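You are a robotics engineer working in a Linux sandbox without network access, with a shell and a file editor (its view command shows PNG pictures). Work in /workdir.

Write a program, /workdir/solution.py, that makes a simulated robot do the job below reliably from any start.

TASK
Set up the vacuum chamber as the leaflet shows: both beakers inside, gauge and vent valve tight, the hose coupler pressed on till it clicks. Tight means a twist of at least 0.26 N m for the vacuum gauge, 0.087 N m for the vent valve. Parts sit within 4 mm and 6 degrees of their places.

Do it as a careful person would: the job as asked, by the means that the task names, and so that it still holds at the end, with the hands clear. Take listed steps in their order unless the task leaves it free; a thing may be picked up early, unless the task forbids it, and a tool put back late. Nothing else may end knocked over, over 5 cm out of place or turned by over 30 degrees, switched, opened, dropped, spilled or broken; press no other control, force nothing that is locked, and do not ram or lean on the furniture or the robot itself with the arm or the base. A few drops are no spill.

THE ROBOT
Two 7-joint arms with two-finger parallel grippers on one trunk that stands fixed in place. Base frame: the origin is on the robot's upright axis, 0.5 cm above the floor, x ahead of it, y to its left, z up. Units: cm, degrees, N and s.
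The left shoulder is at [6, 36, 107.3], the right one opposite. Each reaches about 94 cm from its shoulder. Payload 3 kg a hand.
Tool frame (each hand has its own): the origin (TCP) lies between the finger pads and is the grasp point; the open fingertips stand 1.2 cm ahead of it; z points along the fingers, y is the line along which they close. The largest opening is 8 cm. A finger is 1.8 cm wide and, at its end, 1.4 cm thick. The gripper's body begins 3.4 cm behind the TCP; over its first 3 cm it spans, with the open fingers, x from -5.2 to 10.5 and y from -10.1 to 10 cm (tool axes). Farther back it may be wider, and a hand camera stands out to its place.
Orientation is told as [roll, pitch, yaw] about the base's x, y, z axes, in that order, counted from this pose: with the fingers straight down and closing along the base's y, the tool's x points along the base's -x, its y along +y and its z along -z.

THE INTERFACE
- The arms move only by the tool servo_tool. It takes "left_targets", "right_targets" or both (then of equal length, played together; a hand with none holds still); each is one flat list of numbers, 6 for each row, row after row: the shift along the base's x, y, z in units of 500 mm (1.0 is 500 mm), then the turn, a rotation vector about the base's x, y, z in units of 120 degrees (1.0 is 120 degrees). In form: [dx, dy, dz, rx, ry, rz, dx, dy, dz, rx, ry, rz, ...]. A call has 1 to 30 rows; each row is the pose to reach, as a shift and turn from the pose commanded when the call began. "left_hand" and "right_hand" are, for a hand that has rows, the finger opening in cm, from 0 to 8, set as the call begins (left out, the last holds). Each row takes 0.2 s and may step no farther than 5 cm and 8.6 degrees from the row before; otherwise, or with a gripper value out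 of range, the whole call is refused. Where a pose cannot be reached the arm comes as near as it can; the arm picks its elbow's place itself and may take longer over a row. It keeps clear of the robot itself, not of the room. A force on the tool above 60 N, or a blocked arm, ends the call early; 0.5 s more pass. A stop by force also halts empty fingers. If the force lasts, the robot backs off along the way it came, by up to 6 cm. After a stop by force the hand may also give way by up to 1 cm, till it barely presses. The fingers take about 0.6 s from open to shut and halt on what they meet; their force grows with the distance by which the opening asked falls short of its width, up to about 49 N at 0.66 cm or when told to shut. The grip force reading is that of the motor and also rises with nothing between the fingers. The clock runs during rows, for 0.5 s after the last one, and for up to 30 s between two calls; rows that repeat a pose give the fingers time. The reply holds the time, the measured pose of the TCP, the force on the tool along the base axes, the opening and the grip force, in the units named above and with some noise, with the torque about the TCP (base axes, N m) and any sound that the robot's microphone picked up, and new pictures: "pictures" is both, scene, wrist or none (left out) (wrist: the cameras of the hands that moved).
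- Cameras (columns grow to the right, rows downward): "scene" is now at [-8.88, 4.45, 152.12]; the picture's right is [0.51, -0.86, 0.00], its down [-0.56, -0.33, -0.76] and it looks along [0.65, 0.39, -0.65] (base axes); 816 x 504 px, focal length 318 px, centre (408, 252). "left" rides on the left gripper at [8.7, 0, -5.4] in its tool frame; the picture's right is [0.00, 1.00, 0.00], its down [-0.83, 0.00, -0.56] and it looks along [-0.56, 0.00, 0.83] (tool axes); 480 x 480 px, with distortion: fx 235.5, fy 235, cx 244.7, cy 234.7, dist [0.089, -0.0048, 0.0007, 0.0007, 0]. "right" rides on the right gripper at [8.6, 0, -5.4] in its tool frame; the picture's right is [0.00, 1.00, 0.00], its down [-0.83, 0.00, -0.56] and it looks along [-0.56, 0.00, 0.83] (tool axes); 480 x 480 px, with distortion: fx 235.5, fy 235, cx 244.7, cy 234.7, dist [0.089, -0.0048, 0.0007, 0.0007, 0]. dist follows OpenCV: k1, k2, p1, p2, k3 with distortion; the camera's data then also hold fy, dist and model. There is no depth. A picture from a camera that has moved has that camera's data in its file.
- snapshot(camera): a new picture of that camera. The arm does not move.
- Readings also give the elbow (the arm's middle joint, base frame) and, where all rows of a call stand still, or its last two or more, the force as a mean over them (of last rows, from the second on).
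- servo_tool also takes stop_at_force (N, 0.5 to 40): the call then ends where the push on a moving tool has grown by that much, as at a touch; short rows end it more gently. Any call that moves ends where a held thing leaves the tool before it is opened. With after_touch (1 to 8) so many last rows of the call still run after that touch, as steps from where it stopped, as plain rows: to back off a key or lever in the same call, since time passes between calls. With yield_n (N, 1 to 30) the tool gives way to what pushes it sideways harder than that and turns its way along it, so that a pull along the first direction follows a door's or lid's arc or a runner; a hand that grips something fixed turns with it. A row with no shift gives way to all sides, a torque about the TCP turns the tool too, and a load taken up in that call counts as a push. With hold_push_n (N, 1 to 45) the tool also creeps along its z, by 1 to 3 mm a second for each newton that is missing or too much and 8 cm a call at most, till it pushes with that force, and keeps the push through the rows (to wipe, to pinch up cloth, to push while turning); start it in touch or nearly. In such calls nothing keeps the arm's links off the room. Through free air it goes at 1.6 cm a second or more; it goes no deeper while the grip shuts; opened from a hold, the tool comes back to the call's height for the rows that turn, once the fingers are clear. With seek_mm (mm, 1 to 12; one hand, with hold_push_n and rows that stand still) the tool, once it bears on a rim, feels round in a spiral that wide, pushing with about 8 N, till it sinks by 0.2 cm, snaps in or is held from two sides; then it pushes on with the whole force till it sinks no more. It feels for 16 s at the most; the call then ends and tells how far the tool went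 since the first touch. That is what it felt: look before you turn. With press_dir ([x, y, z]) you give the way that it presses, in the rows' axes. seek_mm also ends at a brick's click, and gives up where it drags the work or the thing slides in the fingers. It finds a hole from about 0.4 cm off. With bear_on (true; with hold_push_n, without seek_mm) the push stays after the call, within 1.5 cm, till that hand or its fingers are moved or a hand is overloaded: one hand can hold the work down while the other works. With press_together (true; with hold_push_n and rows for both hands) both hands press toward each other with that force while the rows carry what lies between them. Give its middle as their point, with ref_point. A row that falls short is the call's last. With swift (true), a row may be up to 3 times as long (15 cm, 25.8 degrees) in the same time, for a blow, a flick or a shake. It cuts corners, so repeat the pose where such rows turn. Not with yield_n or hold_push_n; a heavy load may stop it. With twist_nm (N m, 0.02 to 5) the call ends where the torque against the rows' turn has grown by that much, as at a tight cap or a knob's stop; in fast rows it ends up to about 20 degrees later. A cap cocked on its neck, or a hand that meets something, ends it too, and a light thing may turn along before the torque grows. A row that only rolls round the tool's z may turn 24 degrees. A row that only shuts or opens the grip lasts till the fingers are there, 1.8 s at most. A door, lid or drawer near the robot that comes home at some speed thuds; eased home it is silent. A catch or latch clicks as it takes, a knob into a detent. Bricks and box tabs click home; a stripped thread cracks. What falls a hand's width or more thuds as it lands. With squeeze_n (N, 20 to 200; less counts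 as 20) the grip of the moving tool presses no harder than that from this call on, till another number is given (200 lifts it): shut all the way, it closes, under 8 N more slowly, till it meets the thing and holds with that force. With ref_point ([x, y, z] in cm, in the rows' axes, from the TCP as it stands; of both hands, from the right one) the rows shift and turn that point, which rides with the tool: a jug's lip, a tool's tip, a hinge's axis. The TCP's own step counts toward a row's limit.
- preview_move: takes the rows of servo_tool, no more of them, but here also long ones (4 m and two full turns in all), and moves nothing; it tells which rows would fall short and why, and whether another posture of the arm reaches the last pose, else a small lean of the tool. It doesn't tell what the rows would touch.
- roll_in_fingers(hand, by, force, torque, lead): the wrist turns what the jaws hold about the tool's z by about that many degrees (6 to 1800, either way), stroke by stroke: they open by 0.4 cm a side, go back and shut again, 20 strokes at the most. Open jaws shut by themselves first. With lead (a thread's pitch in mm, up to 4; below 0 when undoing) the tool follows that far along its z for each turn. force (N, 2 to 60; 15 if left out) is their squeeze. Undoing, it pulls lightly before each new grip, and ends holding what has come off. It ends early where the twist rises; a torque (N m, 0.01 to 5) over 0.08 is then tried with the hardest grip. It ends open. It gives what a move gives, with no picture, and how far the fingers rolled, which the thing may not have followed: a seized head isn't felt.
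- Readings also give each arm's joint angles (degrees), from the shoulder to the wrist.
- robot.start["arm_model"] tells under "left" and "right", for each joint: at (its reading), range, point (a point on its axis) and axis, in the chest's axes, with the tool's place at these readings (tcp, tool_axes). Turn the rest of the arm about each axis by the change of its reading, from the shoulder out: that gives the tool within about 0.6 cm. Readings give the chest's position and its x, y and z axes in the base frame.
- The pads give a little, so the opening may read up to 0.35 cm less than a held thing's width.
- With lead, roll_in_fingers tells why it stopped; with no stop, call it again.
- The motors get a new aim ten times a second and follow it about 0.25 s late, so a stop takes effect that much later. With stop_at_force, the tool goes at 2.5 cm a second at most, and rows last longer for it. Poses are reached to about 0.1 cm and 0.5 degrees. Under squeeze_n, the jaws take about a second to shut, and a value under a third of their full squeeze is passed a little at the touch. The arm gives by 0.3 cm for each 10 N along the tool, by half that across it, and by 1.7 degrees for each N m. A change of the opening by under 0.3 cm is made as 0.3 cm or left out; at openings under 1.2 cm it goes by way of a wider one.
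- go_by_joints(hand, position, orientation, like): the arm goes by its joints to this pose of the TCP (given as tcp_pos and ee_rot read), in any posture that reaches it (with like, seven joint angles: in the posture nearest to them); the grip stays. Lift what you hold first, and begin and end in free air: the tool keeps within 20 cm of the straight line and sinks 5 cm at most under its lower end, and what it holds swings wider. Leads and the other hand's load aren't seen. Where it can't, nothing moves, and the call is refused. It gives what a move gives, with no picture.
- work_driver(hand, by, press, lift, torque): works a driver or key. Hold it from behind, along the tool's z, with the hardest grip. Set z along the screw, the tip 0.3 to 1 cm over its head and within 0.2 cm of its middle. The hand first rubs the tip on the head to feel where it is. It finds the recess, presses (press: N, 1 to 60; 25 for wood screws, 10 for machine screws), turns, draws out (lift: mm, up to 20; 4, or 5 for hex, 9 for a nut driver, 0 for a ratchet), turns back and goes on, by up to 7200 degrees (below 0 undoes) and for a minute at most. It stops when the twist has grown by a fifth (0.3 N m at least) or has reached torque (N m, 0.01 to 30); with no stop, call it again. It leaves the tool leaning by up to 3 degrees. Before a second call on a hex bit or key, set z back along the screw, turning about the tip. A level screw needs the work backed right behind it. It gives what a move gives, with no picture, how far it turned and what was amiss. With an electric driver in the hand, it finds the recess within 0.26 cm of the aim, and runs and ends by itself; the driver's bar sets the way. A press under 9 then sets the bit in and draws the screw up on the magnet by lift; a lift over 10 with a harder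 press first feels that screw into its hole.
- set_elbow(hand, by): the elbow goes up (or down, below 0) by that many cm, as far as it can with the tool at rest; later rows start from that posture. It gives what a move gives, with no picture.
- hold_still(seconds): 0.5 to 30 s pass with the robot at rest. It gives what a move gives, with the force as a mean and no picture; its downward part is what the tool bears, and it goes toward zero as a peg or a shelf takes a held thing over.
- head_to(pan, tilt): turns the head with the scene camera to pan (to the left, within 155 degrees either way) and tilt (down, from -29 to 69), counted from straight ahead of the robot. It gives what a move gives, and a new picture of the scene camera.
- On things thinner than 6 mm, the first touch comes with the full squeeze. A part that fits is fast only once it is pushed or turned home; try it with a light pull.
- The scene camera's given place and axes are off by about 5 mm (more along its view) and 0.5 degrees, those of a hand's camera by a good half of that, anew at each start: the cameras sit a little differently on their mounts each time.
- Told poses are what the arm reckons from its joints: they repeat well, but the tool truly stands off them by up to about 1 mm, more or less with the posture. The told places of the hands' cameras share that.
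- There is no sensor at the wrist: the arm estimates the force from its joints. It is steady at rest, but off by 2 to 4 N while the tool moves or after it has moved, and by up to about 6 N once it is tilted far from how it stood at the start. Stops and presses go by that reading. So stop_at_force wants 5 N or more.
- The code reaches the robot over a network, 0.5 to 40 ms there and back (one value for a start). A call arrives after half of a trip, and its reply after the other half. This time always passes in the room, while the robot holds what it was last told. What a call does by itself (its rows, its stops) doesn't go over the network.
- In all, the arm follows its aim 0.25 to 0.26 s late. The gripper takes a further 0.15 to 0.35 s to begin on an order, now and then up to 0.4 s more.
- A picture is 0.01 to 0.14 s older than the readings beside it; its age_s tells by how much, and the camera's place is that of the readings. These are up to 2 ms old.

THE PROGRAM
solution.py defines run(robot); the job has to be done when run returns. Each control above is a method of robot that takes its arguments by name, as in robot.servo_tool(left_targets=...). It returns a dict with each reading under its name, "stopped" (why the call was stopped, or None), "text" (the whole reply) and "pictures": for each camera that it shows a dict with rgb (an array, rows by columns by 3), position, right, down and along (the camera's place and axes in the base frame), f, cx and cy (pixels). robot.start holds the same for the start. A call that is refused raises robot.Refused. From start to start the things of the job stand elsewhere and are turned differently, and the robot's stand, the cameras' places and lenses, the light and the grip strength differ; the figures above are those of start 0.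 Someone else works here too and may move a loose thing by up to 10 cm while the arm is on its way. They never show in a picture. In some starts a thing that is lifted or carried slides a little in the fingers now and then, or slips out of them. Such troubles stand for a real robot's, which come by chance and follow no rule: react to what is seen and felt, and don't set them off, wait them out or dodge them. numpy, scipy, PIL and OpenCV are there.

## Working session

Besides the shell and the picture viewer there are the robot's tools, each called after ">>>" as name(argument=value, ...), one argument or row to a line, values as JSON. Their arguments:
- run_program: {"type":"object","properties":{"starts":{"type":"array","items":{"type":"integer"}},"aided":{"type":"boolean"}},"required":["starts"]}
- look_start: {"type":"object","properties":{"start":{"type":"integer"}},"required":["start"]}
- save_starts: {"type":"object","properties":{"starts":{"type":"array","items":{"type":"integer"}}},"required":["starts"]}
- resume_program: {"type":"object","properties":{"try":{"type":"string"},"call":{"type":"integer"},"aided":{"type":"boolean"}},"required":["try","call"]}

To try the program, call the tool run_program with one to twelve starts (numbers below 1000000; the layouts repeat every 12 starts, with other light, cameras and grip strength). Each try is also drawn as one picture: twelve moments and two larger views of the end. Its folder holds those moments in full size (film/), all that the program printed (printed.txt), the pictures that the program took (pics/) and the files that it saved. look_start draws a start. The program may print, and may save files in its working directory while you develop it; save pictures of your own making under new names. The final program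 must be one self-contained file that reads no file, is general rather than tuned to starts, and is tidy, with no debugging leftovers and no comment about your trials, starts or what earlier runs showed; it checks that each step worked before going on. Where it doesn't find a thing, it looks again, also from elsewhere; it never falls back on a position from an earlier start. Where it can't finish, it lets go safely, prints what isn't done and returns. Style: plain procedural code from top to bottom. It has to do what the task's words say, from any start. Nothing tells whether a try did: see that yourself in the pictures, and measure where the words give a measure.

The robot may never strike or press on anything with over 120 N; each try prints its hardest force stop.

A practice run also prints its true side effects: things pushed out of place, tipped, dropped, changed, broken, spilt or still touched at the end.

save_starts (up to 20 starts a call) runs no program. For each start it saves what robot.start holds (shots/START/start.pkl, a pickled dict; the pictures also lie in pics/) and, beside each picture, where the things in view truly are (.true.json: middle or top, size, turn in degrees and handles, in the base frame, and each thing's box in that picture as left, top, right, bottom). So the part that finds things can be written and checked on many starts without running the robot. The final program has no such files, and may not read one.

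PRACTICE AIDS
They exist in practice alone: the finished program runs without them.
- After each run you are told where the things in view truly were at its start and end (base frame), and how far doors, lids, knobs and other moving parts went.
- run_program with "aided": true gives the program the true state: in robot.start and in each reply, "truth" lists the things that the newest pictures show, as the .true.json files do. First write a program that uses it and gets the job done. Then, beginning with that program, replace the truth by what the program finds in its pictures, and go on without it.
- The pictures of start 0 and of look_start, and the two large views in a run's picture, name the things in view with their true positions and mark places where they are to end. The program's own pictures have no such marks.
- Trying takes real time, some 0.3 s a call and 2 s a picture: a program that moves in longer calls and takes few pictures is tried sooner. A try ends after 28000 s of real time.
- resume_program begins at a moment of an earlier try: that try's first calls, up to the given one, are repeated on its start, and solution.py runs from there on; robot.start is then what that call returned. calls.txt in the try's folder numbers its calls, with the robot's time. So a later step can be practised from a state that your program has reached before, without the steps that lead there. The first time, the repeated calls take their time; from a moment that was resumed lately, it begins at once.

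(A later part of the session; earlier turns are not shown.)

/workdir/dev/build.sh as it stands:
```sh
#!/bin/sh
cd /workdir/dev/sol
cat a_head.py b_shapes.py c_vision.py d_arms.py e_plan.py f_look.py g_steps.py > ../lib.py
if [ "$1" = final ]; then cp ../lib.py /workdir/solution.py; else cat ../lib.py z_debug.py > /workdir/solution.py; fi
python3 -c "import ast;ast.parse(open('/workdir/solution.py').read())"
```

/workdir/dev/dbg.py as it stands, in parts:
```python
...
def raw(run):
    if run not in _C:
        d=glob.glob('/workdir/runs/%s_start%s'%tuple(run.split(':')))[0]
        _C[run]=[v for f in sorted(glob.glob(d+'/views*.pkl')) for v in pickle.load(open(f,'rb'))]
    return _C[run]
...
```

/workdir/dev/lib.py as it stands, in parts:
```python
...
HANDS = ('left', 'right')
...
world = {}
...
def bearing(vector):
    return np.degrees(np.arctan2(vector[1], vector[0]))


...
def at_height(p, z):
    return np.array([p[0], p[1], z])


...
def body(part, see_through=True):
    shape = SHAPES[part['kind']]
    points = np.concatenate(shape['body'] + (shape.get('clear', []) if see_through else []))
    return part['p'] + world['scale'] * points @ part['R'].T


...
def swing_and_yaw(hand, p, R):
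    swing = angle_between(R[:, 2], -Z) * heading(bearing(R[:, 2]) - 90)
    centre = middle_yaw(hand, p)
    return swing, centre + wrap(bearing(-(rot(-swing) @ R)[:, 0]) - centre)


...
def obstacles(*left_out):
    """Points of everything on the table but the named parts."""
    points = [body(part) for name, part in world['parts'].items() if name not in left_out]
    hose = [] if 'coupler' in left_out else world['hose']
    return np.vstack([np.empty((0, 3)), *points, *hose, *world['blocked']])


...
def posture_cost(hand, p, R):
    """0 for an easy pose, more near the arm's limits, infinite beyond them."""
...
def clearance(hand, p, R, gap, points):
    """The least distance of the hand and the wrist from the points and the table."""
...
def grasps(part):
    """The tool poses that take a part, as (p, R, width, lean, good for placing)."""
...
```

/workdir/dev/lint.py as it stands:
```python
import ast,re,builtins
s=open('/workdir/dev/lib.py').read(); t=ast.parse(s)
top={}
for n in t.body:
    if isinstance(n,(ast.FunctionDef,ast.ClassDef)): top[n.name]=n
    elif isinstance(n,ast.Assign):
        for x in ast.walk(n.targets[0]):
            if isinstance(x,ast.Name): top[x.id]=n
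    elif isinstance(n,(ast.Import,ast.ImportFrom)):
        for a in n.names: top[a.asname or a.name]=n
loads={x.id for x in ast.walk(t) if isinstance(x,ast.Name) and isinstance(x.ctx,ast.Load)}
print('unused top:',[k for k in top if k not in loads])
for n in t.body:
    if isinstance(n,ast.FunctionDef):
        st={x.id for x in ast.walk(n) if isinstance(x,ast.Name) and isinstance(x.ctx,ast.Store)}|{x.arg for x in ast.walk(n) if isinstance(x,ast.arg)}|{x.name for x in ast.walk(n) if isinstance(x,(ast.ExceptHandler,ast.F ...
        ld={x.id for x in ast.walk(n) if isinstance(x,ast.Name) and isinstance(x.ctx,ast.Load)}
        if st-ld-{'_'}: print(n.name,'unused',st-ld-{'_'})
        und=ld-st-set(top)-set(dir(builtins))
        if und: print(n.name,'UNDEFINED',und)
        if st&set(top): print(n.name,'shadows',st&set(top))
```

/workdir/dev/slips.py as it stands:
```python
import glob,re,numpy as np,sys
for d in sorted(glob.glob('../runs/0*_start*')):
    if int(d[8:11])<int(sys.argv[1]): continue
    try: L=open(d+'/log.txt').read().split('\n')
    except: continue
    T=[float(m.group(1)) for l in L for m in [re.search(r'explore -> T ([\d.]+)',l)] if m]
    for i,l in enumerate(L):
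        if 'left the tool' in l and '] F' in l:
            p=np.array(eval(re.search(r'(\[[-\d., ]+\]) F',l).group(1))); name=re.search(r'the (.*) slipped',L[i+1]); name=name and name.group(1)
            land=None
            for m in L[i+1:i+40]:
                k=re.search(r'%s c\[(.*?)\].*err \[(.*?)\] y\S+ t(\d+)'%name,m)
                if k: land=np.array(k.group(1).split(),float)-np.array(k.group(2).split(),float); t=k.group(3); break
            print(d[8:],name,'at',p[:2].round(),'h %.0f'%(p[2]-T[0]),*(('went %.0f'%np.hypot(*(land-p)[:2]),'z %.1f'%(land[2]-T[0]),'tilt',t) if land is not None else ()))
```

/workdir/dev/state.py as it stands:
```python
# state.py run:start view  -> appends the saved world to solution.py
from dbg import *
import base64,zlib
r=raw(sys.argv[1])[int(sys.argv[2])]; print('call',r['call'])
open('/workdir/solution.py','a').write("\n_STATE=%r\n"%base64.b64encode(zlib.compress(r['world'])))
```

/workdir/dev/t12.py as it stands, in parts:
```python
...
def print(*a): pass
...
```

View /workdir/runs/025_start94/film.png

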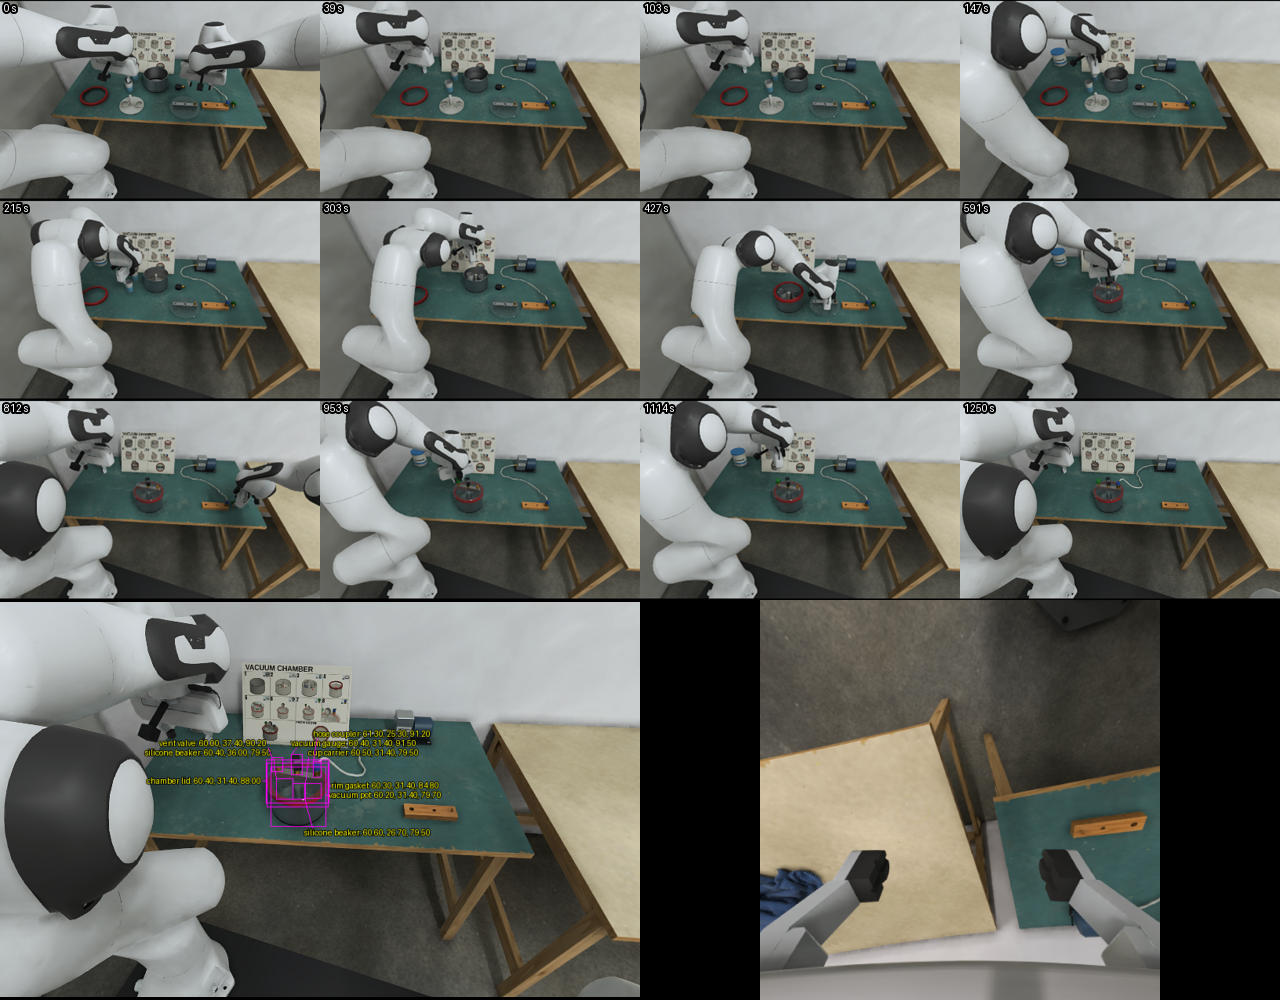

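```bash
cd /workdir/dev; ./build.sh; python3 state.py 023:94 89; echo "_DROPS={'coupler':[(0.35,6,(55,0,0))]}" >> ../solution.py
```

```text
call 495
```

>>> resume_program(
  try="023_start94",
  call=503,
  aided=true,
)

```text
start 94: the program ran to its end; ended at 1259 s after 63 calls; force stops 0; side effects: none; picture: runs/026_start94/film.png
truly, at the start (base frame, cm): vacuum pot middle [79.3, 33.1, 79.7], turned -49.0 degrees; cup carrier middle [54.9, 41.7, 79.0], turned -74.0 degrees; silicone beaker middle [68.0, 49.1, 78.5], turned -55.0 degrees; silicone beaker middle [81.3, 50.6, 78.5], turned -15.0 degrees; rim gasket middle [55.2, 69.8, 75.3], turned 62.0 degrees; chamber lid middle [62.7, 8.5, 77.5], turned -77.0 degrees; vacuum gauge middle [81.1, 15.3, 75.6], turned -159.0 degrees; vent valve middle [73.3, -21.1, 76.0], turned 172.0 degrees; hose coupler middle [71.3, -16.4, 78.5], turned -78.0 degrees; fittings holder middle [69.3, -9.9, 76.3], turned -78.0 degrees
truly, at the end (base frame, cm): vacuum pot middle [60.2, 31.4, 79.7], turned -47.0 degrees; cup carrier middle [60.5, 31.4, 79.5], turned -88.0 degrees; silicone beaker middle [60.6, 26.7, 79.5], turned -52.0 degrees; silicone beaker middle [60.4, 36.0, 79.5], turned -14.0 degrees; rim gasket middle [60.3, 31.3, 84.8], turned 63.0 degrees; chamber lid middle [60.2, 31.2, 88.0], turned -86.0 degrees; vacuum gauge middle [60.2, 31.2, 91.5], turned 32.0 degrees; vent valve middle [59.8, 37.2, 90.2], turned 105.0 degrees; hose coupler middle [61.3, 25.2, 91.2], turned -97.0 degrees
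Trying again: practice drop
The chamber is set up.
cpu 4 s, real 121 s, 12 pictures
```

```bash
cd /workdir/dev; cut -c1-190 ../runs/026_start94/log.txt | tail -n +7 | grep -v seated
```

```text
  13  1155  PRACTICE DROP coupler
  13  1155  place_part RAISED practice drop
  13  1155 recover None
  15  1158 place_part coupler
  20  1172  refit -> False v[3, 4] coupler c[67.72 -0.57 76.66] y-70 t55.1 m85 | err [-0.48 -5.87  1.16] y-29.0 t90
  20  1172  search -> True coupler c[68.32  5.27 75.61] y46 t90.0 m77 | err [ 0.12 -0.03  0.11] y-29.0 t90
  24  1181  refit -> True v[5, 6] coupler c[68.3   5.29 75.61] y42 t90.0 m79 | err [ 0.1  -0.01  0.11] y-29.0 t90
  24  1181  first_in_reach -> left coupler w2.1 o4.3 [67.44  4.97 76.31] yaw 60 lean 34 => [60.14 24.92 90.47] yaw 74 lean 55 cost 1.9/4.5 of 3
  27  1193   refit -> True v[5, 6, 7] coupler c[68.31  5.31 75.61] y-164 t90.0 m78 | err [0.11 0.01 0.11] y-29.0 t90
  29  1198  take -> gap 2.02 hold [0.68 0.03 1.28] [159.72  -0.12 -82.96]
  33  1207  measure_load -> v8 hold [0.44 0.03 1.47] [159.72  -0.12 -82.97] coupler c[ 55.6   27.16 105.32] y-105 t0.3 m52 | err [0.1  0.16 0.12] y-100.0 t0
  33  1207  refit -> True v[8] lid c[60.18 31.59 87.97] y-88 t0.1 m72 | err [-0.02 -0.01 -0.03] y-89.0 t0
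  36  1211  measure_load -> v9 hold [0.46 0.04 1.45] [-159.72    0.2    82.96] coupler c[60.86 25.44 98.65] y-104 t0.3 m52 | err [0.06 0.14 0.05] y-100.0 t0
  36  1211  refit -> True v[8, 9] lid c[60.17 31.51 87.97] y-88 t0.1 m80 | err [-0.03 -0.09 -0.03] y-89.0 t0
  40  1216    ! stopped in row 4 (left hand): the force on the tool changed by as much  [60.08, 24.7, 92.26] F [2.3, 0.1, 1.4] Tz 0.39
  40  1217   touch_down -> 1.88 off [0.   0.09] F [2.3 0.1 1.4] 
  44  1220    ! stopped in row 4 (left hand): the force on the tool changed by as much  [60.02, 24.41, 92.3] F [1.5, 0.4, 1.5] Tz 0.28
  44  1221   touch_down -> 1.93 off [-0.01 -0.06] F [1.5 0.4 1.5] 
  48  1224    ! stopped in row 15 (left hand): the force on the tool changed by as muc  [60.12, 24.78, 90.62] F [1.9, 0.7, 2.3] Tz 0.46
  49  1228   touch_down -> 0.23 off [0.03 0.03] F [0.7 2.4 8.1] 
  49  1228  insert -> True off [0.06 0.17 0.23] coupler c[60.91 25.51 91.39] y-104 t0.2 m52 | err [0.01 0.11 0.09] y-100.0 t0
  50  1228   !  ['heard: snap'] [60.09, 24.8, 90.49] F [-0.2, 5.1, 16.8] Tz 0.38
  51  1231  press_home -> True
  56  1240  go_by_joints [123.6, 41.9, -149.1, 145.3, 20.8, 73.2, -38.6] -> [-19.8, -35.4, 0.1, 146.0, 0.2, 69.5, -19.7]
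  60  1256  refit -> True v[10, 11] coupler c[61.34 25.13 91.3 ] y-97 t1.0 m92 | err [ 0.04 -0.07  0.1 ] y-97.0 t0
  60  1256  refit -> True v[10, 11] lid c[60.29 31.17 87.97] y-85 t0.1 m75 | err [ 0.09 -0.03 -0.03] y-86.0 t0
  60  1256 place_part -> True
```

```bash
cd /workdir/dev; ./build.sh; python3 lint.py; python3 smoke.py | tail -3; (OMP_NUM_THREADS=1 nice python3 t12.py 3 100 "first beaker,second beaker,gauge,valve" > t12.out 2>&1 &)
```

```text
unused top: ['run']
Trying again: the fingers did not close on the pot
Trying again: the fingers did not close on the pot
ok ['gasket', 'carrier', 'pot', 'holder', 'lid', 'first beaker', 'second beaker', 'coupler', 'gauge', 'valve'] []
```

>>> run_program(
  starts=[77,95,96,97,98,99,100,101,102,104,105,106],
  aided=true,
)

```text
start 77: the program ran to its end; ended at 477 s after 203 calls; force stops 0; side effects: none; picture: runs/027_start77/film.png
truly, at the start (base frame, cm): vacuum pot middle [86.5, 2.0, 79.3], turned -77.0 degrees; cup carrier middle [65.3, 15.0, 78.6], turned -97.0 degrees; silicone beaker middle [60.4, 28.9, 78.1], turned -101.0 degrees; silicone beaker middle [82.1, 18.1, 78.1], turned 33.0 degrees; rim gasket middle [60.8, 45.4, 74.9], turned 76.0 degrees; chamber lid middle [65.4, -11.2, 77.1], turned -92.0 degrees; vacuum gauge middle [54.5, -24.5, 75.2], turned 148.0 degrees; vent valve middle [57.6, -45.6, 75.6], turned 16.0 degrees; hose coupler middle [66.0, -41.8, 78.1], turned -96.0 degrees; fittings holder middle [66.2, -35.0, 75.9], turned -96.0 degrees
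truly, at the end (base frame, cm): vacuum pot middle [65.1, 11.4, 79.3], turned -75.0 degrees; cup carrier middle [65.3, 11.3, 79.1], turned 93.0 degrees; silicone beaker middle [60.4, 28.9, 78.1], turned -101.0 degrees; silicone beaker middle [73.7, 19.4, 76.4], turned -129.0 degrees; rim gasket middle [60.8, 45.4, 74.9], turned 76.0 degrees; chamber lid middle [65.4, -11.2, 77.1], turned -92.0 degrees; vacuum gauge middle [54.5, -24.5, 75.2], turned 148.0 degrees; vent valve middle [57.6, -45.6, 75.6], turned 16.0 degrees; hose coupler middle [66.0, -41.8, 78.1], turned -96.0 degrees
Trying again: the carrier slipped out of the fingers
Trying again: the carrier has moved
Trying again: the first beaker slipped out of the fingers
Trying again: the first beaker lies too close to the pot
Trying again: the first beaker lies too close to the pot
Trying again: the first beaker lies too close to the pot
Trying again: the first beaker lies too close to the pot
Trying again: the first beaker lies too close to the pot
Trying again: the first beaker lies too close to the pot
Trying again: the first beaker lies too close to the pot
Trying again: the first beaker lies too close to the pot
Stopped: the first beaker lies too close to the pot. Not done: first beaker, second beaker, gasket, lid, gauge, valve, coupler
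cpu 56 s, real 467 s, 60 pictures

start 95: the program ran to its end; ended at 1174 s after 510 calls; force stops 0; side effects: none; picture: runs/027_start95/film.png
truly, at the start (base frame, cm): vacuum pot middle [85.6, 8.5, 80.0], turned 179.0 degrees; cup carrier middle [60.6, 22.8, 79.3], turned 80.0 degrees; silicone beaker middle [84.0, 55.3, 78.8], turned -88.0 degrees; silicone beaker middle [83.6, 26.3, 78.8], turned -115.0 degrees; rim gasket middle [61.4, 53.7, 75.6], turned 115.0 degrees; chamber lid middle [64.4, -2.5, 77.8], turned -86.0 degrees; vacuum gauge middle [75.2, -41.3, 75.9], turned -124.0 degrees; vent valve middle [58.5, -29.0, 76.3], turned -48.0 degrees; hose coupler middle [68.5, -37.1, 78.8], turned -82.0 degrees; fittings holder middle [67.0, -30.4, 76.6], turned -82.0 degrees
truly, at the end (base frame, cm): vacuum pot middle [64.5, 18.8, 80.0], turned 177.0 degrees; cup carrier middle [64.8, 18.7, 79.8], turned 92.0 degrees; silicone beaker middle [65.0, 14.2, 79.8], turned 168.0 degrees; silicone beaker middle [64.7, 23.3, 79.8], turned -70.0 degrees; rim gasket middle [64.6, 18.8, 85.1], turned 110.0 degrees; chamber lid middle [64.5, 18.9, 88.3], turned -88.0 degrees; vacuum gauge middle [64.5, 18.9, 91.7], turned 60.0 degrees; vent valve middle [64.4, 24.9, 90.5], turned 164.0 degrees; hose coupler middle [65.3, 12.8, 91.5], turned -104.0 degrees
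The chamber is set up.
cpu 54 s, real 1116 s, 92 pictures

start 96: the program ran to its end; ended at 1184 s after 504 calls; force stops 0; side effects: none; picture: runs/027_start96/film.png
truly, at the start (base frame, cm): vacuum pot middle [78.8, 37.1, 78.7], turned 113.0 degrees; cup carrier middle [56.3, 40.8, 78.0], turned 91.0 degrees; silicone beaker middle [67.0, 54.8, 77.5], turned -79.0 degrees; silicone beaker middle [75.3, 60.6, 77.5], turned 159.0 degrees; rim gasket middle [52.8, 68.3, 74.3], turned 10.0 degrees; chamber lid middle [65.8, 10.9, 76.5], turned -72.0 degrees; vacuum gauge middle [60.4, -15.2, 74.6], turned -43.0 degrees; vent valve middle [59.1, -5.9, 75.0], turned -41.0 degrees; hose coupler middle [72.4, -17.8, 77.5], turned -85.0 degrees; fittings holder middle [71.2, -11.1, 75.3], turned -85.0 degrees
truly, at the end (base frame, cm): vacuum pot middle [61.0, 33.4, 78.7], turned 114.0 degrees; cup carrier middle [61.2, 33.4, 78.5], turned 91.0 degrees; silicone beaker middle [61.3, 38.1, 78.5], turned -79.0 degrees; silicone beaker middle [61.5, 28.8, 78.5], turned 161.0 degrees; rim gasket middle [61.0, 33.5, 83.8], turned 10.0 degrees; chamber lid middle [61.0, 33.6, 87.0], turned -90.0 degrees; vacuum gauge middle [61.0, 33.6, 90.4], turned -31.0 degrees; vent valve middle [61.0, 39.6, 89.2], turned 98.0 degrees; hose coupler middle [61.5, 27.8, 90.2], turned -73.0 degrees
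Trying again: the carrier has moved
The chamber is set up.
cpu 70 s, real 1273 s, 92 pictures

start 97: the program ran to its end; ended at 1194 s after 513 calls; force stops 0; side effects: none; picture: runs/027_start97/film.png
truly, at the start (base frame, cm): vacuum pot middle [87.6, 8.5, 78.7], turned -82.0 degrees; cup carrier middle [64.9, 11.3, 78.0], turned 13.0 degrees; silicone beaker middle [74.2, 27.2, 77.5], turned -54.0 degrees; silicone beaker middle [81.8, 44.0, 77.5], turned 178.0 degrees; rim gasket middle [65.8, 42.9, 74.3], turned -78.0 degrees; chamber lid middle [70.3, -8.5, 76.5], turned -83.0 degrees; vacuum gauge middle [77.9, -39.8, 74.6], turned -21.0 degrees; vent valve middle [65.9, -24.5, 75.0], turned 81.0 degrees; hose coupler middle [76.5, -34.2, 77.5], turned -87.0 degrees; fittings holder middle [75.6, -27.4, 75.3], turned -87.0 degrees
truly, at the end (base frame, cm): vacuum pot middle [67.2, 13.3, 78.7], turned -79.0 degrees; cup carrier middle [67.2, 13.4, 78.5], turned -87.0 degrees; silicone beaker middle [67.0, 17.8, 78.5], turned -171.0 degrees; silicone beaker middle [67.4, 8.8, 78.5], turned 178.0 degrees; rim gasket middle [67.1, 13.4, 83.8], turned -78.0 degrees; chamber lid middle [67.1, 13.5, 87.0], turned -90.0 degrees; vacuum gauge middle [67.1, 13.5, 90.4], turned -33.0 degrees; vent valve middle [67.1, 19.5, 89.2], turned 98.0 degrees; hose coupler middle [67.6, 7.6, 90.2], turned -74.0 degrees
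The chamber is set up.
cpu 58 s, real 1232 s, 91 pictures

start 98: the program ran to its end; ended at 1189 s after 516 calls; force stops 0; side effects: none; picture: runs/027_start98/film.png
truly, at the start (base frame, cm): vacuum pot middle [86.8, 5.8, 79.6], turned -93.0 degrees; cup carrier middle [61.1, 15.4, 78.9], turned -173.0 degrees; silicone beaker middle [78.5, 22.0, 78.4], turned -22.0 degrees; silicone beaker middle [69.7, 35.7, 78.4], turned 14.0 degrees; rim gasket middle [65.7, 50.4, 75.2], turned 99.0 degrees; chamber lid middle [70.1, -10.8, 77.4], turned -79.0 degrees; vacuum gauge middle [66.0, -28.0, 75.5], turned 12.0 degrees; vent valve middle [79.0, -47.4, 75.9], turned 80.0 degrees; hose coupler middle [78.1, -36.4, 78.4], turned -71.0 degrees; fittings holder middle [75.7, -30.1, 76.2], turned -73.0 degrees
truly, at the end (base frame, cm): vacuum pot middle [67.1, 11.0, 79.6], turned -96.0 degrees; cup carrier middle [67.2, 11.0, 79.4], turned 91.0 degrees; silicone beaker middle [67.4, 6.3, 79.4], turned 8.0 degrees; silicone beaker middle [67.1, 15.5, 79.4], turned 15.0 degrees; rim gasket middle [67.1, 10.9, 84.7], turned 99.0 degrees; chamber lid middle [67.0, 10.8, 87.9], turned -92.0 degrees; vacuum gauge middle [67.0, 10.8, 91.3], turned -33.0 degrees; vent valve middle [67.1, 16.8, 90.1], turned 148.0 degrees; hose coupler middle [67.3, 5.0, 91.1], turned -76.0 degrees
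The chamber is set up.
cpu 58 s, real 1243 s, 92 pictures

start 99: the program ran to its end; ended at 1429 s after 615 calls; force stops 0; side effects: dg vent on the floor; picture: runs/027_start99/film.png
truly, at the start (base frame, cm): vacuum pot middle [85.7, 3.6, 78.5], turned -84.0 degrees; cup carrier middle [63.2, 20.4, 77.8], turned 90.0 degrees; silicone beaker middle [85.2, 38.6, 77.3], turned 4.0 degrees; silicone beaker middle [81.5, 21.6, 77.3], turned -98.0 degrees; rim gasket middle [57.1, 45.8, 74.1], turned 85.0 degrees; chamber lid middle [67.0, -8.8, 76.3], turned -81.0 degrees; vacuum gauge middle [65.3, -26.3, 74.4], turned 158.0 degrees; vent valve middle [69.7, -44.4, 74.8], turned -66.0 degrees; hose coupler middle [74.8, -38.5, 77.3], turned -77.0 degrees; fittings holder middle [72.7, -32.0, 75.1], turned -77.0 degrees
truly, at the end (base frame, cm): vacuum pot middle [64.2, 13.1, 78.5], turned -83.0 degrees; cup carrier middle [64.5, 13.0, 78.3], turned 92.0 degrees; silicone beaker middle [64.6, 8.4, 78.3], turned -71.0 degrees; silicone beaker middle [64.4, 17.4, 78.3], turned -144.0 degrees; rim gasket middle [64.3, 13.2, 83.6], turned 88.0 degrees; chamber lid middle [64.3, 13.2, 86.8], turned -89.0 degrees; vacuum gauge middle [64.3, 13.2, 90.3], turned -31.0 degrees; vent valve middle [90.3, -46.3, 0.8], turned 57.0 degrees; hose coupler middle [74.8, -38.5, 77.3], turned -77.0 degrees
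Trying again: the pot has moved
Trying again: the first beaker slipped out of the fingers
Trying again: the first beaker slipped out of the fingers
Trying again: the first beaker slipped out of the fingers
Trying again: the valve slipped out of the fingers
Stopped: the valve was not found. Not done: valve, coupler
cpu 96 s, real 1268 s, 143 pictures

start 100: the program ran to its end; ended at 1252 s after 537 calls; force stops 0; side effects: none; picture: runs/027_start100/film.png
truly, at the start (base frame, cm): vacuum pot middle [83.3, 18.9, 79.5], turned -173.0 degrees; cup carrier middle [63.6, 21.4, 78.7], turned -85.0 degrees; silicone beaker middle [69.9, 7.7, 78.2], turned 150.0 degrees; silicone beaker middle [82.5, 36.1, 78.2], turned 42.0 degrees; rim gasket middle [62.8, 46.3, 75.0], turned -79.0 degrees; chamber lid middle [72.2, -8.7, 77.2], turned -80.0 degrees; vacuum gauge middle [61.8, -34.9, 75.3], turned 113.0 degrees; vent valve middle [68.1, -44.7, 75.7], turned -169.0 degrees; hose coupler middle [68.7, -38.9, 78.2], turned -86.0 degrees; fittings holder middle [67.7, -32.1, 76.0], turned -86.0 degrees; vacuum hose middle [94.4, -23.7, 75.5]
truly, at the end (base frame, cm): vacuum pot middle [64.1, 21.4, 79.5], turned -170.0 degrees; cup carrier middle [64.4, 21.3, 79.2], turned -87.0 degrees; silicone beaker middle [64.6, 16.7, 79.2], turned -75.0 degrees; silicone beaker middle [64.1, 25.7, 79.2], turned -4.0 degrees; rim gasket middle [64.1, 21.5, 84.5], turned -75.0 degrees; chamber lid middle [64.0, 21.5, 87.7], turned -91.0 degrees; vacuum gauge middle [64.0, 21.5, 91.2], turned 86.0 degrees; vent valve middle [64.1, 27.5, 89.9], turned 100.0 degrees; hose coupler middle [64.4, 15.2, 90.9], turned -121.0 degrees
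Trying again: the gasket slipped out of the fingers
The chamber is set up.
cpu 65 s, real 1282 s, 98 pictures

start 101: the program ran to its end; ended at 1223 s after 521 calls; force stops 0; side effects: none; picture: runs/027_start101/film.png
truly, at the start (base frame, cm): vacuum pot middle [86.5, 2.0, 79.3], turned -77.0 degrees; cup carrier middle [65.3, 15.0, 78.6], turned -97.0 degrees; silicone beaker middle [60.4, 28.9, 78.1], turned -101.0 degrees; silicone beaker middle [82.1, 18.1, 78.1], turned 33.0 degrees; rim gasket middle [60.8, 45.4, 74.9], turned 76.0 degrees; chamber lid middle [65.4, -11.2, 77.1], turned -92.0 degrees; vacuum gauge middle [54.5, -24.5, 75.2], turned 148.0 degrees; vent valve middle [57.6, -45.6, 75.6], turned 16.0 degrees; hose coupler middle [66.0, -41.8, 78.1], turned -96.0 degrees; fittings holder middle [66.2, -35.0, 75.9], turned -96.0 degrees
truly, at the end (base frame, cm): vacuum pot middle [65.5, 11.3, 79.3], turned -75.0 degrees; cup carrier middle [65.2, 11.3, 79.1], turned 92.0 degrees; silicone beaker middle [65.1, 15.9, 79.1], turned -117.0 degrees; silicone beaker middle [65.5, 6.7, 79.1], turned 78.0 degrees; rim gasket middle [65.5, 11.3, 84.4], turned 76.0 degrees; chamber lid middle [65.6, 11.3, 87.6], turned -88.0 degrees; vacuum gauge middle [65.6, 11.3, 91.1], turned 75.0 degrees; vent valve middle [65.4, 17.3, 89.8], turned 82.0 degrees; hose coupler middle [66.4, 5.0, 90.8], turned -121.0 degrees
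The chamber is set up.
cpu 57 s, real 1264 s, 94 pictures

start 102: the program ran to its end; ended at 693 s after 303 calls; force stops 0; side effects: none; picture: runs/027_start102/film.png
truly, at the start (base frame, cm): vacuum pot middle [86.4, -1.4, 79.3], turned -98.0 degrees; cup carrier middle [65.8, 22.8, 78.5], turned -100.0 degrees; silicone beaker middle [71.6, 4.9, 78.1], turned 20.0 degrees; silicone beaker middle [84.7, 18.3, 78.1], turned 56.0 degrees; rim gasket middle [72.3, 44.4, 74.8], turned 1.0 degrees; chamber lid middle [64.8, -10.6, 77.0], turned -88.0 degrees; vacuum gauge middle [62.3, -36.9, 75.1], turned -161.0 degrees; vent valve middle [55.9, -29.5, 75.5], turned -126.0 degrees; hose coupler middle [67.6, -42.6, 78.0], turned -89.0 degrees; fittings holder middle [66.9, -35.8, 75.8], turned -88.0 degrees; vacuum hose middle [93.1, -33.9, 75.3]
truly, at the end (base frame, cm): vacuum pot middle [67.1, 11.1, 79.3], turned -96.0 degrees; cup carrier middle [67.2, 11.0, 79.0], turned -88.0 degrees; silicone beaker middle [67.5, 6.4, 79.1], turned 7.0 degrees; silicone beaker middle [67.0, 15.6, 79.1], turned 102.0 degrees; rim gasket middle [67.0, 11.1, 84.3], turned 0.0 degrees; chamber lid middle [66.9, 11.1, 87.5], turned -87.0 degrees; vacuum gauge middle [62.3, -36.9, 75.1], turned -161.0 degrees; vent valve middle [55.9, -29.5, 75.5], turned -126.0 degrees; hose coupler middle [67.6, -42.6, 78.0], turned -89.0 degrees
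Trying again: there is no way to take the gauge
Trying again: there is no way to take the gauge
Trying again: there is no way to take the gauge
Trying again: there is no way to take the gauge
Trying again: there is no way to take the gauge
Trying again: there is no way to take the gauge
Trying again: there is no way to take the gauge
Trying again: there is no way to take the gauge
Trying again: there is no way to take the gauge
Trying again: there is no way to take the gauge
Stopped: there is no way to take the gauge. Not done: gauge, valve, coupler
cpu 71 s, real 621 s, 83 pictures

start 104: the program ran to its end; ended at 1198 s after 520 calls; force stops 0; side effects: none; picture: runs/027_start104/film.png
truly, at the start (base frame, cm): vacuum pot middle [85.2, 28.2, 78.5], turned 14.0 degrees; cup carrier middle [63.6, 29.8, 77.8], turned -96.0 degrees; silicone beaker middle [89.3, 46.2, 77.3], turned -96.0 degrees; silicone beaker middle [81.5, 49.7, 77.3], turned -174.0 degrees; rim gasket middle [64.3, 55.9, 74.1], turned 109.0 degrees; chamber lid middle [75.0, 2.5, 76.3], turned -84.0 degrees; vacuum gauge middle [58.1, -22.7, 74.4], turned 4.0 degrees; vent valve middle [60.1, -14.1, 74.8], turned 29.0 degrees; hose coupler middle [70.9, -27.4, 77.3], turned -88.0 degrees; fittings holder middle [70.1, -20.6, 75.1], turned -88.0 degrees
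truly, at the end (base frame, cm): vacuum pot middle [66.2, 22.1, 78.5], turned 14.0 degrees; cup carrier middle [65.9, 22.0, 78.3], turned -90.0 degrees; silicone beaker middle [65.9, 17.3, 78.3], turned 174.0 degrees; silicone beaker middle [66.0, 26.5, 78.3], turned 141.0 degrees; rim gasket middle [66.1, 22.2, 83.6], turned 105.0 degrees; chamber lid middle [66.0, 22.2, 86.8], turned -94.0 degrees; vacuum gauge middle [66.0, 22.2, 90.3], turned -178.0 degrees; vent valve middle [66.4, 28.2, 89.0], turned 88.0 degrees; hose coupler middle [66.2, 16.4, 90.0], turned -73.0 degrees
The chamber is set up.
cpu 66 s, real 1256 s, 91 pictures

start 105: the program ran to its end; ended at 1253 s after 543 calls; force stops 0; side effects: none; picture: runs/027_start105/film.png
truly, at the start (base frame, cm): vacuum pot middle [84.6, -2.1, 78.3], turned -87.0 degrees; cup carrier middle [64.8, 15.4, 77.6], turned -98.0 degrees; silicone beaker middle [62.3, 1.0, 77.1], turned 105.0 degrees; silicone beaker middle [81.7, 14.1, 77.1], turned 118.0 degrees; rim gasket middle [79.9, 36.5, 73.9], turned 97.0 degrees; chamber lid middle [61.6, -17.1, 76.1], turned -94.0 degrees; vacuum gauge middle [53.4, -32.2, 74.2], turned -14.0 degrees; vent valve middle [61.7, -54.4, 74.6], turned 85.0 degrees; hose coupler middle [59.7, -47.6, 77.1], turned -100.0 degrees; fittings holder middle [60.3, -40.8, 74.9], turned -100.0 degrees; vacuum hose middle [87.6, -37.8, 74.3]
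truly, at the end (base frame, cm): vacuum pot middle [68.4, 5.6, 78.3], turned -85.0 degrees; cup carrier middle [68.6, 5.7, 78.1], turned -87.0 degrees; silicone beaker middle [69.0, 1.1, 78.1], turned 180.0 degrees; silicone beaker middle [68.5, 10.2, 78.1], turned 148.0 degrees; rim gasket middle [68.4, 5.5, 83.4], turned 98.0 degrees; chamber lid middle [68.3, 5.5, 86.6], turned -87.0 degrees; vacuum gauge middle [68.3, 5.5, 90.0], turned -29.0 degrees; vent valve middle [67.9, 11.5, 88.8], turned 153.0 degrees; hose coupler middle [69.2, -0.8, 89.8], turned -120.0 degrees; fittings holder middle [60.3, -40.8, 74.9], turned -100.0 degrees
The chamber is set up.
cpu 59 s, real 1243 s, 99 pictures

start 106: the program ran to its end; ended at 1221 s after 548 calls; force stops 0; side effects: none; picture: runs/027_start106/film.png
truly, at the start (base frame, cm): vacuum pot middle [79.3, 33.1, 79.7], turned -49.0 degrees; cup carrier middle [54.9, 41.7, 79.0], turned -74.0 degrees; silicone beaker middle [68.0, 49.1, 78.5], turned -55.0 degrees; silicone beaker middle [81.3, 50.6, 78.5], turned -15.0 degrees; rim gasket middle [55.2, 69.8, 75.3], turned 62.0 degrees; chamber lid middle [62.7, 8.5, 77.5], turned -77.0 degrees; vacuum gauge middle [81.1, 15.3, 75.6], turned -159.0 degrees; vent valve middle [73.3, -21.1, 76.0], turned 172.0 degrees; hose coupler middle [71.3, -16.4, 78.5], turned -78.0 degrees; fittings holder middle [69.3, -9.9, 76.3], turned -78.0 degrees
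truly, at the end (base frame, cm): vacuum pot middle [60.2, 31.4, 79.7], turned -45.0 degrees; cup carrier middle [60.4, 31.4, 79.5], turned -86.0 degrees; silicone beaker middle [60.9, 26.8, 79.5], turned -66.0 degrees; silicone beaker middle [60.2, 36.1, 79.5], turned -12.0 degrees; rim gasket middle [60.2, 31.5, 84.8], turned 58.0 degrees; chamber lid middle [60.1, 31.6, 88.0], turned -88.0 degrees; vacuum gauge middle [60.1, 31.6, 91.5], turned -32.0 degrees; vent valve middle [59.8, 37.5, 90.2], turned 97.0 degrees; hose coupler middle [60.8, 25.7, 91.2], turned -75.0 degrees
Trying again: the first beaker has moved
The chamber is set up.
cpu 67 s, real 1271 s, 96 pictures
```

```bash
cd /workdir/dev; cat t12.out | cut -c1-220; ./lg 027 102 | grep -n "place_part gauge" | head -2; ./lg 027 102 | sed -n '/place_part gauge/,$p' | head -16 | cut -c1-220; ./lg 027 99 | sed -n '/place_part valve/,$p' | head -24 | cut -c1-220; python3 slips.py 18
```

```text
1 first beaker rest 1 [84. 40.] d31 a97 SLIDE | ASIDE first l 8.4 | ASIDE first l 4.5 | first l 2.4
1 gauge rest 0 [ 82. -28.] d43 a-157 FAIL there is no way to take the gauge
1 valve rest 2 [ 66. -20.] d33 a47 ASIDE valve r 5.3 | ASIDE valve r 6.3 | ASIDE valve r 7.1 | .. | ASIDE valve r 14.8 | FAIL it did not come right
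2 first beaker rest 1 [61.  7.] d18 a7 SLIDE | ASIDE first l 15.1 | ASIDE first l 4.7 | first l 2.6
3 gauge rest 2 [ 78. -32.] d47 a-63 FAIL there is no way to take the gauge
3 valve rest 2 [ 65. -38.] d51 a10 ASIDE valve r 5.9 | ASIDE valve r 5.6 | ASIDE valve l 6.6 | valve l 2.0
4 first beaker rest 1 [73. 31.] d16 a-148 SLIDE | PUSH | SLIDE | .. | PUSH | FAIL it did not come right
4 first beaker rest 1 [88. 35.] d16 a0 SLIDE | ASIDE first l 8.1 | ASIDE first l 5.2 | first l 2.4
5 first beaker rest 1 [84. 19.] d16 a-76 SLIDE | ASIDE first l 7.7 | ASIDE first l 3.9 | first l 2.6
5 first beaker rest 1 [91. 12.] d15 a-10 SLIDE | FAIL there is no way to take the first beaker
5 second beaker rest 1 [64. 25.] d14 a-16 PUSH | ASIDE secon l 7.0 | ASIDE secon l 4.2 | secon l 2.4
6 first beaker rest 1 [75. 20.] d13 a164 PUSH | SLIDE | FAIL the first beaker lies too close to the pot
6 valve rest 2 [ 58. -14.] d26 a-35 ASIDE valve l 4.2 | ASIDE valve l 3.5 | ASIDE valve l 8.7 | valve l 2.0
7 first beaker rest 1 [80. 24.] d20 a125 SLIDE | ASIDE first l 6.3 | ASIDE first l 4.6 | first l 2.4
8 first beaker rest 1 [69. 32.] d17 a-140 SLIDE | PUSH | SLIDE | .. | PUSH | FAIL it did not come right
8 first beaker rest 1 [81. 43.] d15 a-43 SLIDE | ASIDE first l 9.3 | ASIDE first l 4.8 | first l 2.5
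8 second beaker rest 1 [92. 30.] d27 a-41 FAIL there is no way to take the second beaker
8 gauge rest 2 [ 67. -10.] d32 a-7 FAIL there is no way to take the gauge
9 first beaker rest 1 [65.  8.] d14 a-89 ASIDE first l 10.0 | SLIDE | ASIDE first r 5.2 | first r 3.4
9 first beaker rest 1 [61.  9.] d18 a-93 SLIDE | PUSH | SLIDE | .. | PUSH | FAIL it did not come right
9 first beaker rest 0 [89.  1.] d13 a0 SLIDE | FAIL there is no way to take the first beaker
10 first beaker rest 0 [91. 38.] d13 a0 FAIL the first beaker lies too close to the pot
11 first beaker rest 1 [75. 27.] d13 a-159 PUSH | SLIDE | PUSH | .. | SLIDE | FAIL it did not come right
11 second beaker rest 1 [89. 26.] d17 a-179 FAIL the second beaker lies too close to the pot
first beaker 0.7777777777777778 [ 0  6 10  9  7  0  0  0  0  0  0  4]
second beaker 0.9444444444444444 [ 0 17  3 15  1]
gauge 0.9166666666666666 [ 0 20 15  1]
valve 0.9722222222222222 [ 0 10 18  5  2  0  0  0  0  0  0  1]
145: 222 542 place_part gauge
157: 229 560 place_part gauge
 222 542 place_part gauge
 227 555 refit -> True v[63, 64] gauge c[62.23 -36.81 75.1] y-161 t90.0 m73 | err [-0.07 0.09 0.] y-161.0 t90
 227 555 search -> False gauge c[62.23 -36.81 75.1] y-161 t90.0 m73 | err [-0.07 0.09 0.] y-161.0 t90
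 227 555 seated -> False [array([-3.43, -51.4 , -12.56])]
 227 555 first_in_reach -> None of 0
 227 555 put_aside gauge
 227 555 first_in_reach -> None of 0
 227 555 put_aside -> False
 227 555 make_room gauge
 227 555 make_room RAISED there is no way to take the gauge
 227 555 place_part RAISED there is no way to take the gauge
 227 555 recover None
 229 560 place_part gauge
 234 570 refit -> True v[65, 66] gauge c[62.24 -36.82 75.1] y-161 t90.0 m74 | err [-0.06 0.08 0.] y-161.0 t90
 234 570 search -> False gauge c[62.24 -36.82 75.1] y-161 t90.0 m74 | err [-0.06 0.08 0.] y-161.0 t90
 234 570 seated -> False [array([-3.43, -51.41, -12.56])]
 469 1119 place_part valve
 474 1132 refit -> True v[104, 105] valve c[69.64 -44.42 74.78] y-156 t90.1 m81 | err [-0.06 -0.02 -0.02] y-66.0 t90
 474 1132 seated -> False [array([6.36, -65.77, -12.16])]
 474 1132 first_in_reach -> None of 0
 474 1132 put_aside valve
 474 1132 first_in_reach -> right valve w1.5 o3.7 [69.95 -45.16 74.98] yaw -66 lean 19 => [65.33 -11.23 74.99] yaw 29 lean 20 cost 2.5/8.0 of 9
 477 1143 refit -> True v[104, 105, 106] valve c[69.65 -44.44 74.78] y-156 t90.0 m81 | err [-0.05 -0.04 -0.02] y-66.0 t90
 479 1148 take -> gap 1.44 hold [-1.56 0.05 -0.33] [-54.2 54.42 -77.59]
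 484 1161 measure_load -> v107 hold [-1.47 0.04 -0.35] [-54.06 54.61 -77.72] valve c[64.6 -11.71 77.3] y-59 t90.2 m73 | err [0. -0.01 0.1] y-64.0 t90
 488 1164 ! stopped in row 17 (right hand): the force on the tool changed by as mu [65.49, -11.24, 74.98] F [-1.1, -1.5, 1.7] Tz 0.05
 489 1168 touch_down -> 0.01 off [0.07 -0.03] F [-2.6 -2.1 6.4] 
 491 1172 put_aside -> True
 491 1172 place_part -> False
 491 1172 place_part valve
 496 1188 refit -> True v[108, 109] valve c[64.89 -11.85 74.79] y-60 t90.0 m79 | err [0.09 0.05 -0.01] y-61.0 t90
 496 1188 seated -> False [array([2.75, -29.82, -12.15])]
 496 1188 first_in_reach -> left valve w3.0 o5.2 [63.5 -12.64 75.06] yaw -150 lean 35 => [64.22 19.42 90.93] yaw -90 lean 54 cost 1.4/2.0 of 3
 499 1201 refit -> True v[108, 109, 110] valve c[64.88 -11.86 74.8] y-61 t90.0 m80 | err [0.08 0.04 0.] y-61.0 t90
 501 1206 take -> gap 2.89 hold [3.14 0.01 2.46] [-94.08 -94.27 49.02]
 503 1208 ! stopped in row 6 (left hand): the held thing left the tool; the comman [62.82, -8.1, 85.0] F [-0.5, -1.6, 2.1] Tz -0.02
 503 1210 place_part RAISED the valve slipped out of the fingers
 503 1210 recover None
 504 1210 ! ['heard: thud, thud, thud, thud'] [62.82, -8.11, 85.0] F [-0.2, -0.4, 2.5] Tz -0.01
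 505 1213 place_part valve
018_start53 None at [74. 27.] h 22
018_start54 None at [85. 18.] h 18
018_start54 None at [80. 48.] h 12
018_start54 None at [ 56. -30.] h 12
018_start55 None at [81. 26.] h 22
020_start53 second beaker at [60. 29.] h 10 went 0 z 3.9 tilt 0
020_start62 second beaker at [65. 18.] h 23 went 4 z 5.0 tilt 0
020_start62 second beaker at [70. 30.] h 19 went 16 z 5.0 tilt 0
020_start62 lid at [ 70. -11.] h 5 went 0 z 3.0 tilt 0
020_start66 second beaker at [72. 44.] h 9 went 0 z 4.0 tilt 0
021_start77 carrier at [65. 15.] h 10 went 0 z 4.5 tilt 0
021_start77 coupler at [ 65. -42.] h 15 went 0 z 5.6 tilt 6
021_start79 gauge at [ 70. -53.] h 13 went 5 z 1.1 tilt 90
021_start80 first beaker at [81. 50.] h 21 went 9 z 4.1 tilt 0
023_start77 coupler at [ 65. -42.] h 16 went 5 z 2.9 tilt 90
023_start85 carrier at [65. 11.] h 10 went 0 z 4.6 tilt 0
023_start85 first beaker at [82. 44.] h 19 went 1 z 4.1 tilt 0
023_start85 gauge at [ 78. -41.] h 4 went 1 z 1.2 tilt 90
023_start90 gauge at [ 62. -36.] h 12 went 2 z 1.0 tilt 90
023_start90 valve at [61. -4.] h 30 went 16 z 2.3 tilt 180
023_start90 valve at [70. 42.] h 19 went 7 z 1.1 tilt 71
023_start94 carrier at [61. 36.] h 24 went 4 z 4.4 tilt 0
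023_start95 carrier at [61. 23.] h 16 went 0 z 4.5 tilt 0
023_start95 second beaker at [77. 29.] h 23 went 10 z 5.0 tilt 0
023_start95 valve at [ 58. -25.] h 25 went 63 z -69.1 tilt 74Traceback (most recent call last):
  File "/workdir/dev/slips.py", line 14, in <module>
    print(d[8:],name,'at',p[:2].round(),'h %.0f'%(p[2]-T[0]),*(('went %.0f'%np.hypot(*(land-p)[:2]),'z %.1f'%(land[2]-T[0]),'tilt',t) if land is not None else ()))
                                                       ~^^^
IndexError: list index out of range
```

```bash
cd /workdir/dev; cat dbg.py | head -50; cat > t14.py <<'EOF'
from dbg import *
import pickle
r=raw(sys.argv[1])[int(sys.argv[2])]; world.clear(); world.update(pickle.loads(r['world'])); name=sys.argv[3]
part=world['parts'][name]; pts=obstacles(name)
print(part['p'],bearing(part['R'][:,2]))
for p,R,w,lean,good in grasps(part):
    for h in HANDS:
        pc=posture_cost(h,p,R); pc2=posture_cost(h,at_height(p, max(p[2] + 8, pts[:, 2].max() + 8)),R)
        c={n:clearance(h,p,R,w+1,body(q)) for n,q in world['parts'].items() if n!=name}; n=min(c,key=c.get)
        if np.isfinite(pc) and c[n]>0.0: print(h,p,'w%.1f'%w,'yaw %d'%swing_and_yaw(h,p,R)[1],lean,'pc %.1f %.1f'%(pc,pc2),n,'%.2f'%c[n], 'all %.2f'%clearance(h,p,R,w+1,pts))
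EOF
python3 t14.py 027:102 65 gauge; ./lg 023 90 | grep "right gauge" | cut -c1-200; python3 dbg.py 400 027:102/63,64/gauge
```

```text
import pickle,glob,sys,copy,time
exec(open('/workdir/dev/lib.py').read())
from zoom import sheet
np.set_printoptions(precision=2,suppress=True,linewidth=200)
_C={}
def raw(run):
    if run not in _C:
        d=glob.glob('/workdir/runs/%s_start%s'%tuple(run.split(':')))[0]
        _C[run]=[v for f in sorted(glob.glob(d+'/views*.pkl')) for v in pickle.load(open(f,'rb'))]
    return _C[run]
def get(run,i,restore=False):
    d=dict(raw(run)[i]); d['rgb']=cv2.imdecode(d['png'],1)
    if restore or not world: world.clear(); world.update(pickle.loads(d['world']))
    v=make_view(d,d['hand'],d['p'],d['R'],d['gap']); v['index']=i; v['run']=run; w=pickle.loads(d['world']); v['held']={n:w['parts'][n] for n in (w['load'] or ())[:1]}
    return v
def draw(v,parts=(),size=400,at=None,half=6):
    im=(255*(v['rgb'][:,:,::-1]/255.)**.7).astype(np.uint8)
    c,s=np.array([240.,240]),size/480
    if at is not None:
        c=project(v,np.array(at,float)); s=size/2/(half*v['f']/length(at-v['position']))
    im=cv2.warpAffine(im,np.array([[s,0,size/2-s*c[0]],[0,s,size/2-s*c[1]]]),(size,size),flags=cv2.INTER_CUBIC)
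    for part,col in zip(parts,[(0,255,255),(255,0,255),(0,255,0),(255,255,0)]*3):
        P,_,_,_,seen=outline_in(v,part)
        for q in (project(v,P[seen])-c)*s+size/2: cv2.circle(im,(int(q[0]),int(q[1])),1,col,-1)
    cv2.putText(im,'%s v%d'%(v['run'],v['index']),(3,14),0,.5,(0,255,255)); return im
def truth(v,word): return [t for t in v['truth'] or [] if word in t['name']]
def drawfit(v,part,size=400,half=None):
    at=middle(part); half=half or footprint(part)*1.5+1
    im=draw(v,[],size,at,half); c=project(v,at); s=size/2/(half*v['f']/length(at-v['position']))
    e=find_edges(v,part,unhidden(v,part),2)
    if e:
        for q,sh,w in zip((project(v,e[0])-c)*s+size/2,e[2],e[3]): cv2.circle(im,(int(q[0]),int(q[1])),2,(0,0,255) if w<.2 else (0,255,0) if abs(sh)<1 else (0,255,255),-1)
    cv2.putText(im,'m%d'%(100*part['match']),(3,30),0,.5,(0,255,255)); return im
if __name__=='__main__':
    ims=[]
    for a in sys.argv[2:]:
        run,idx,*names=a.split('/')
        for i in idx.split(','):
            v=get(run,int(i),True); ims.append(draw(v,[p for n,p in world['parts'].items() if any(k in n for k in names)],int(sys.argv[1])))
    sheet(ims,1600//int(sys.argv[1]))
[ 63.41 -40.26  75.1 ] 108.78359183887125
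 224 496 first_in_reach -> right gauge w5.0 o6.0 [61.75 -35.98 75.57] yaw -18 lean 0 => [67.45 -14. 75.57] yaw 45 lean 0 cost 4.5/7.6 of 2
 241 533 first_in_reach -> right gauge w5.0 o7.2 [59.65 -35.13 75.8] yaw -26 lean 19 => [67.45 -14. 75.8] yaw 45 lean 20 cost 2.5/5.7 of 12
```

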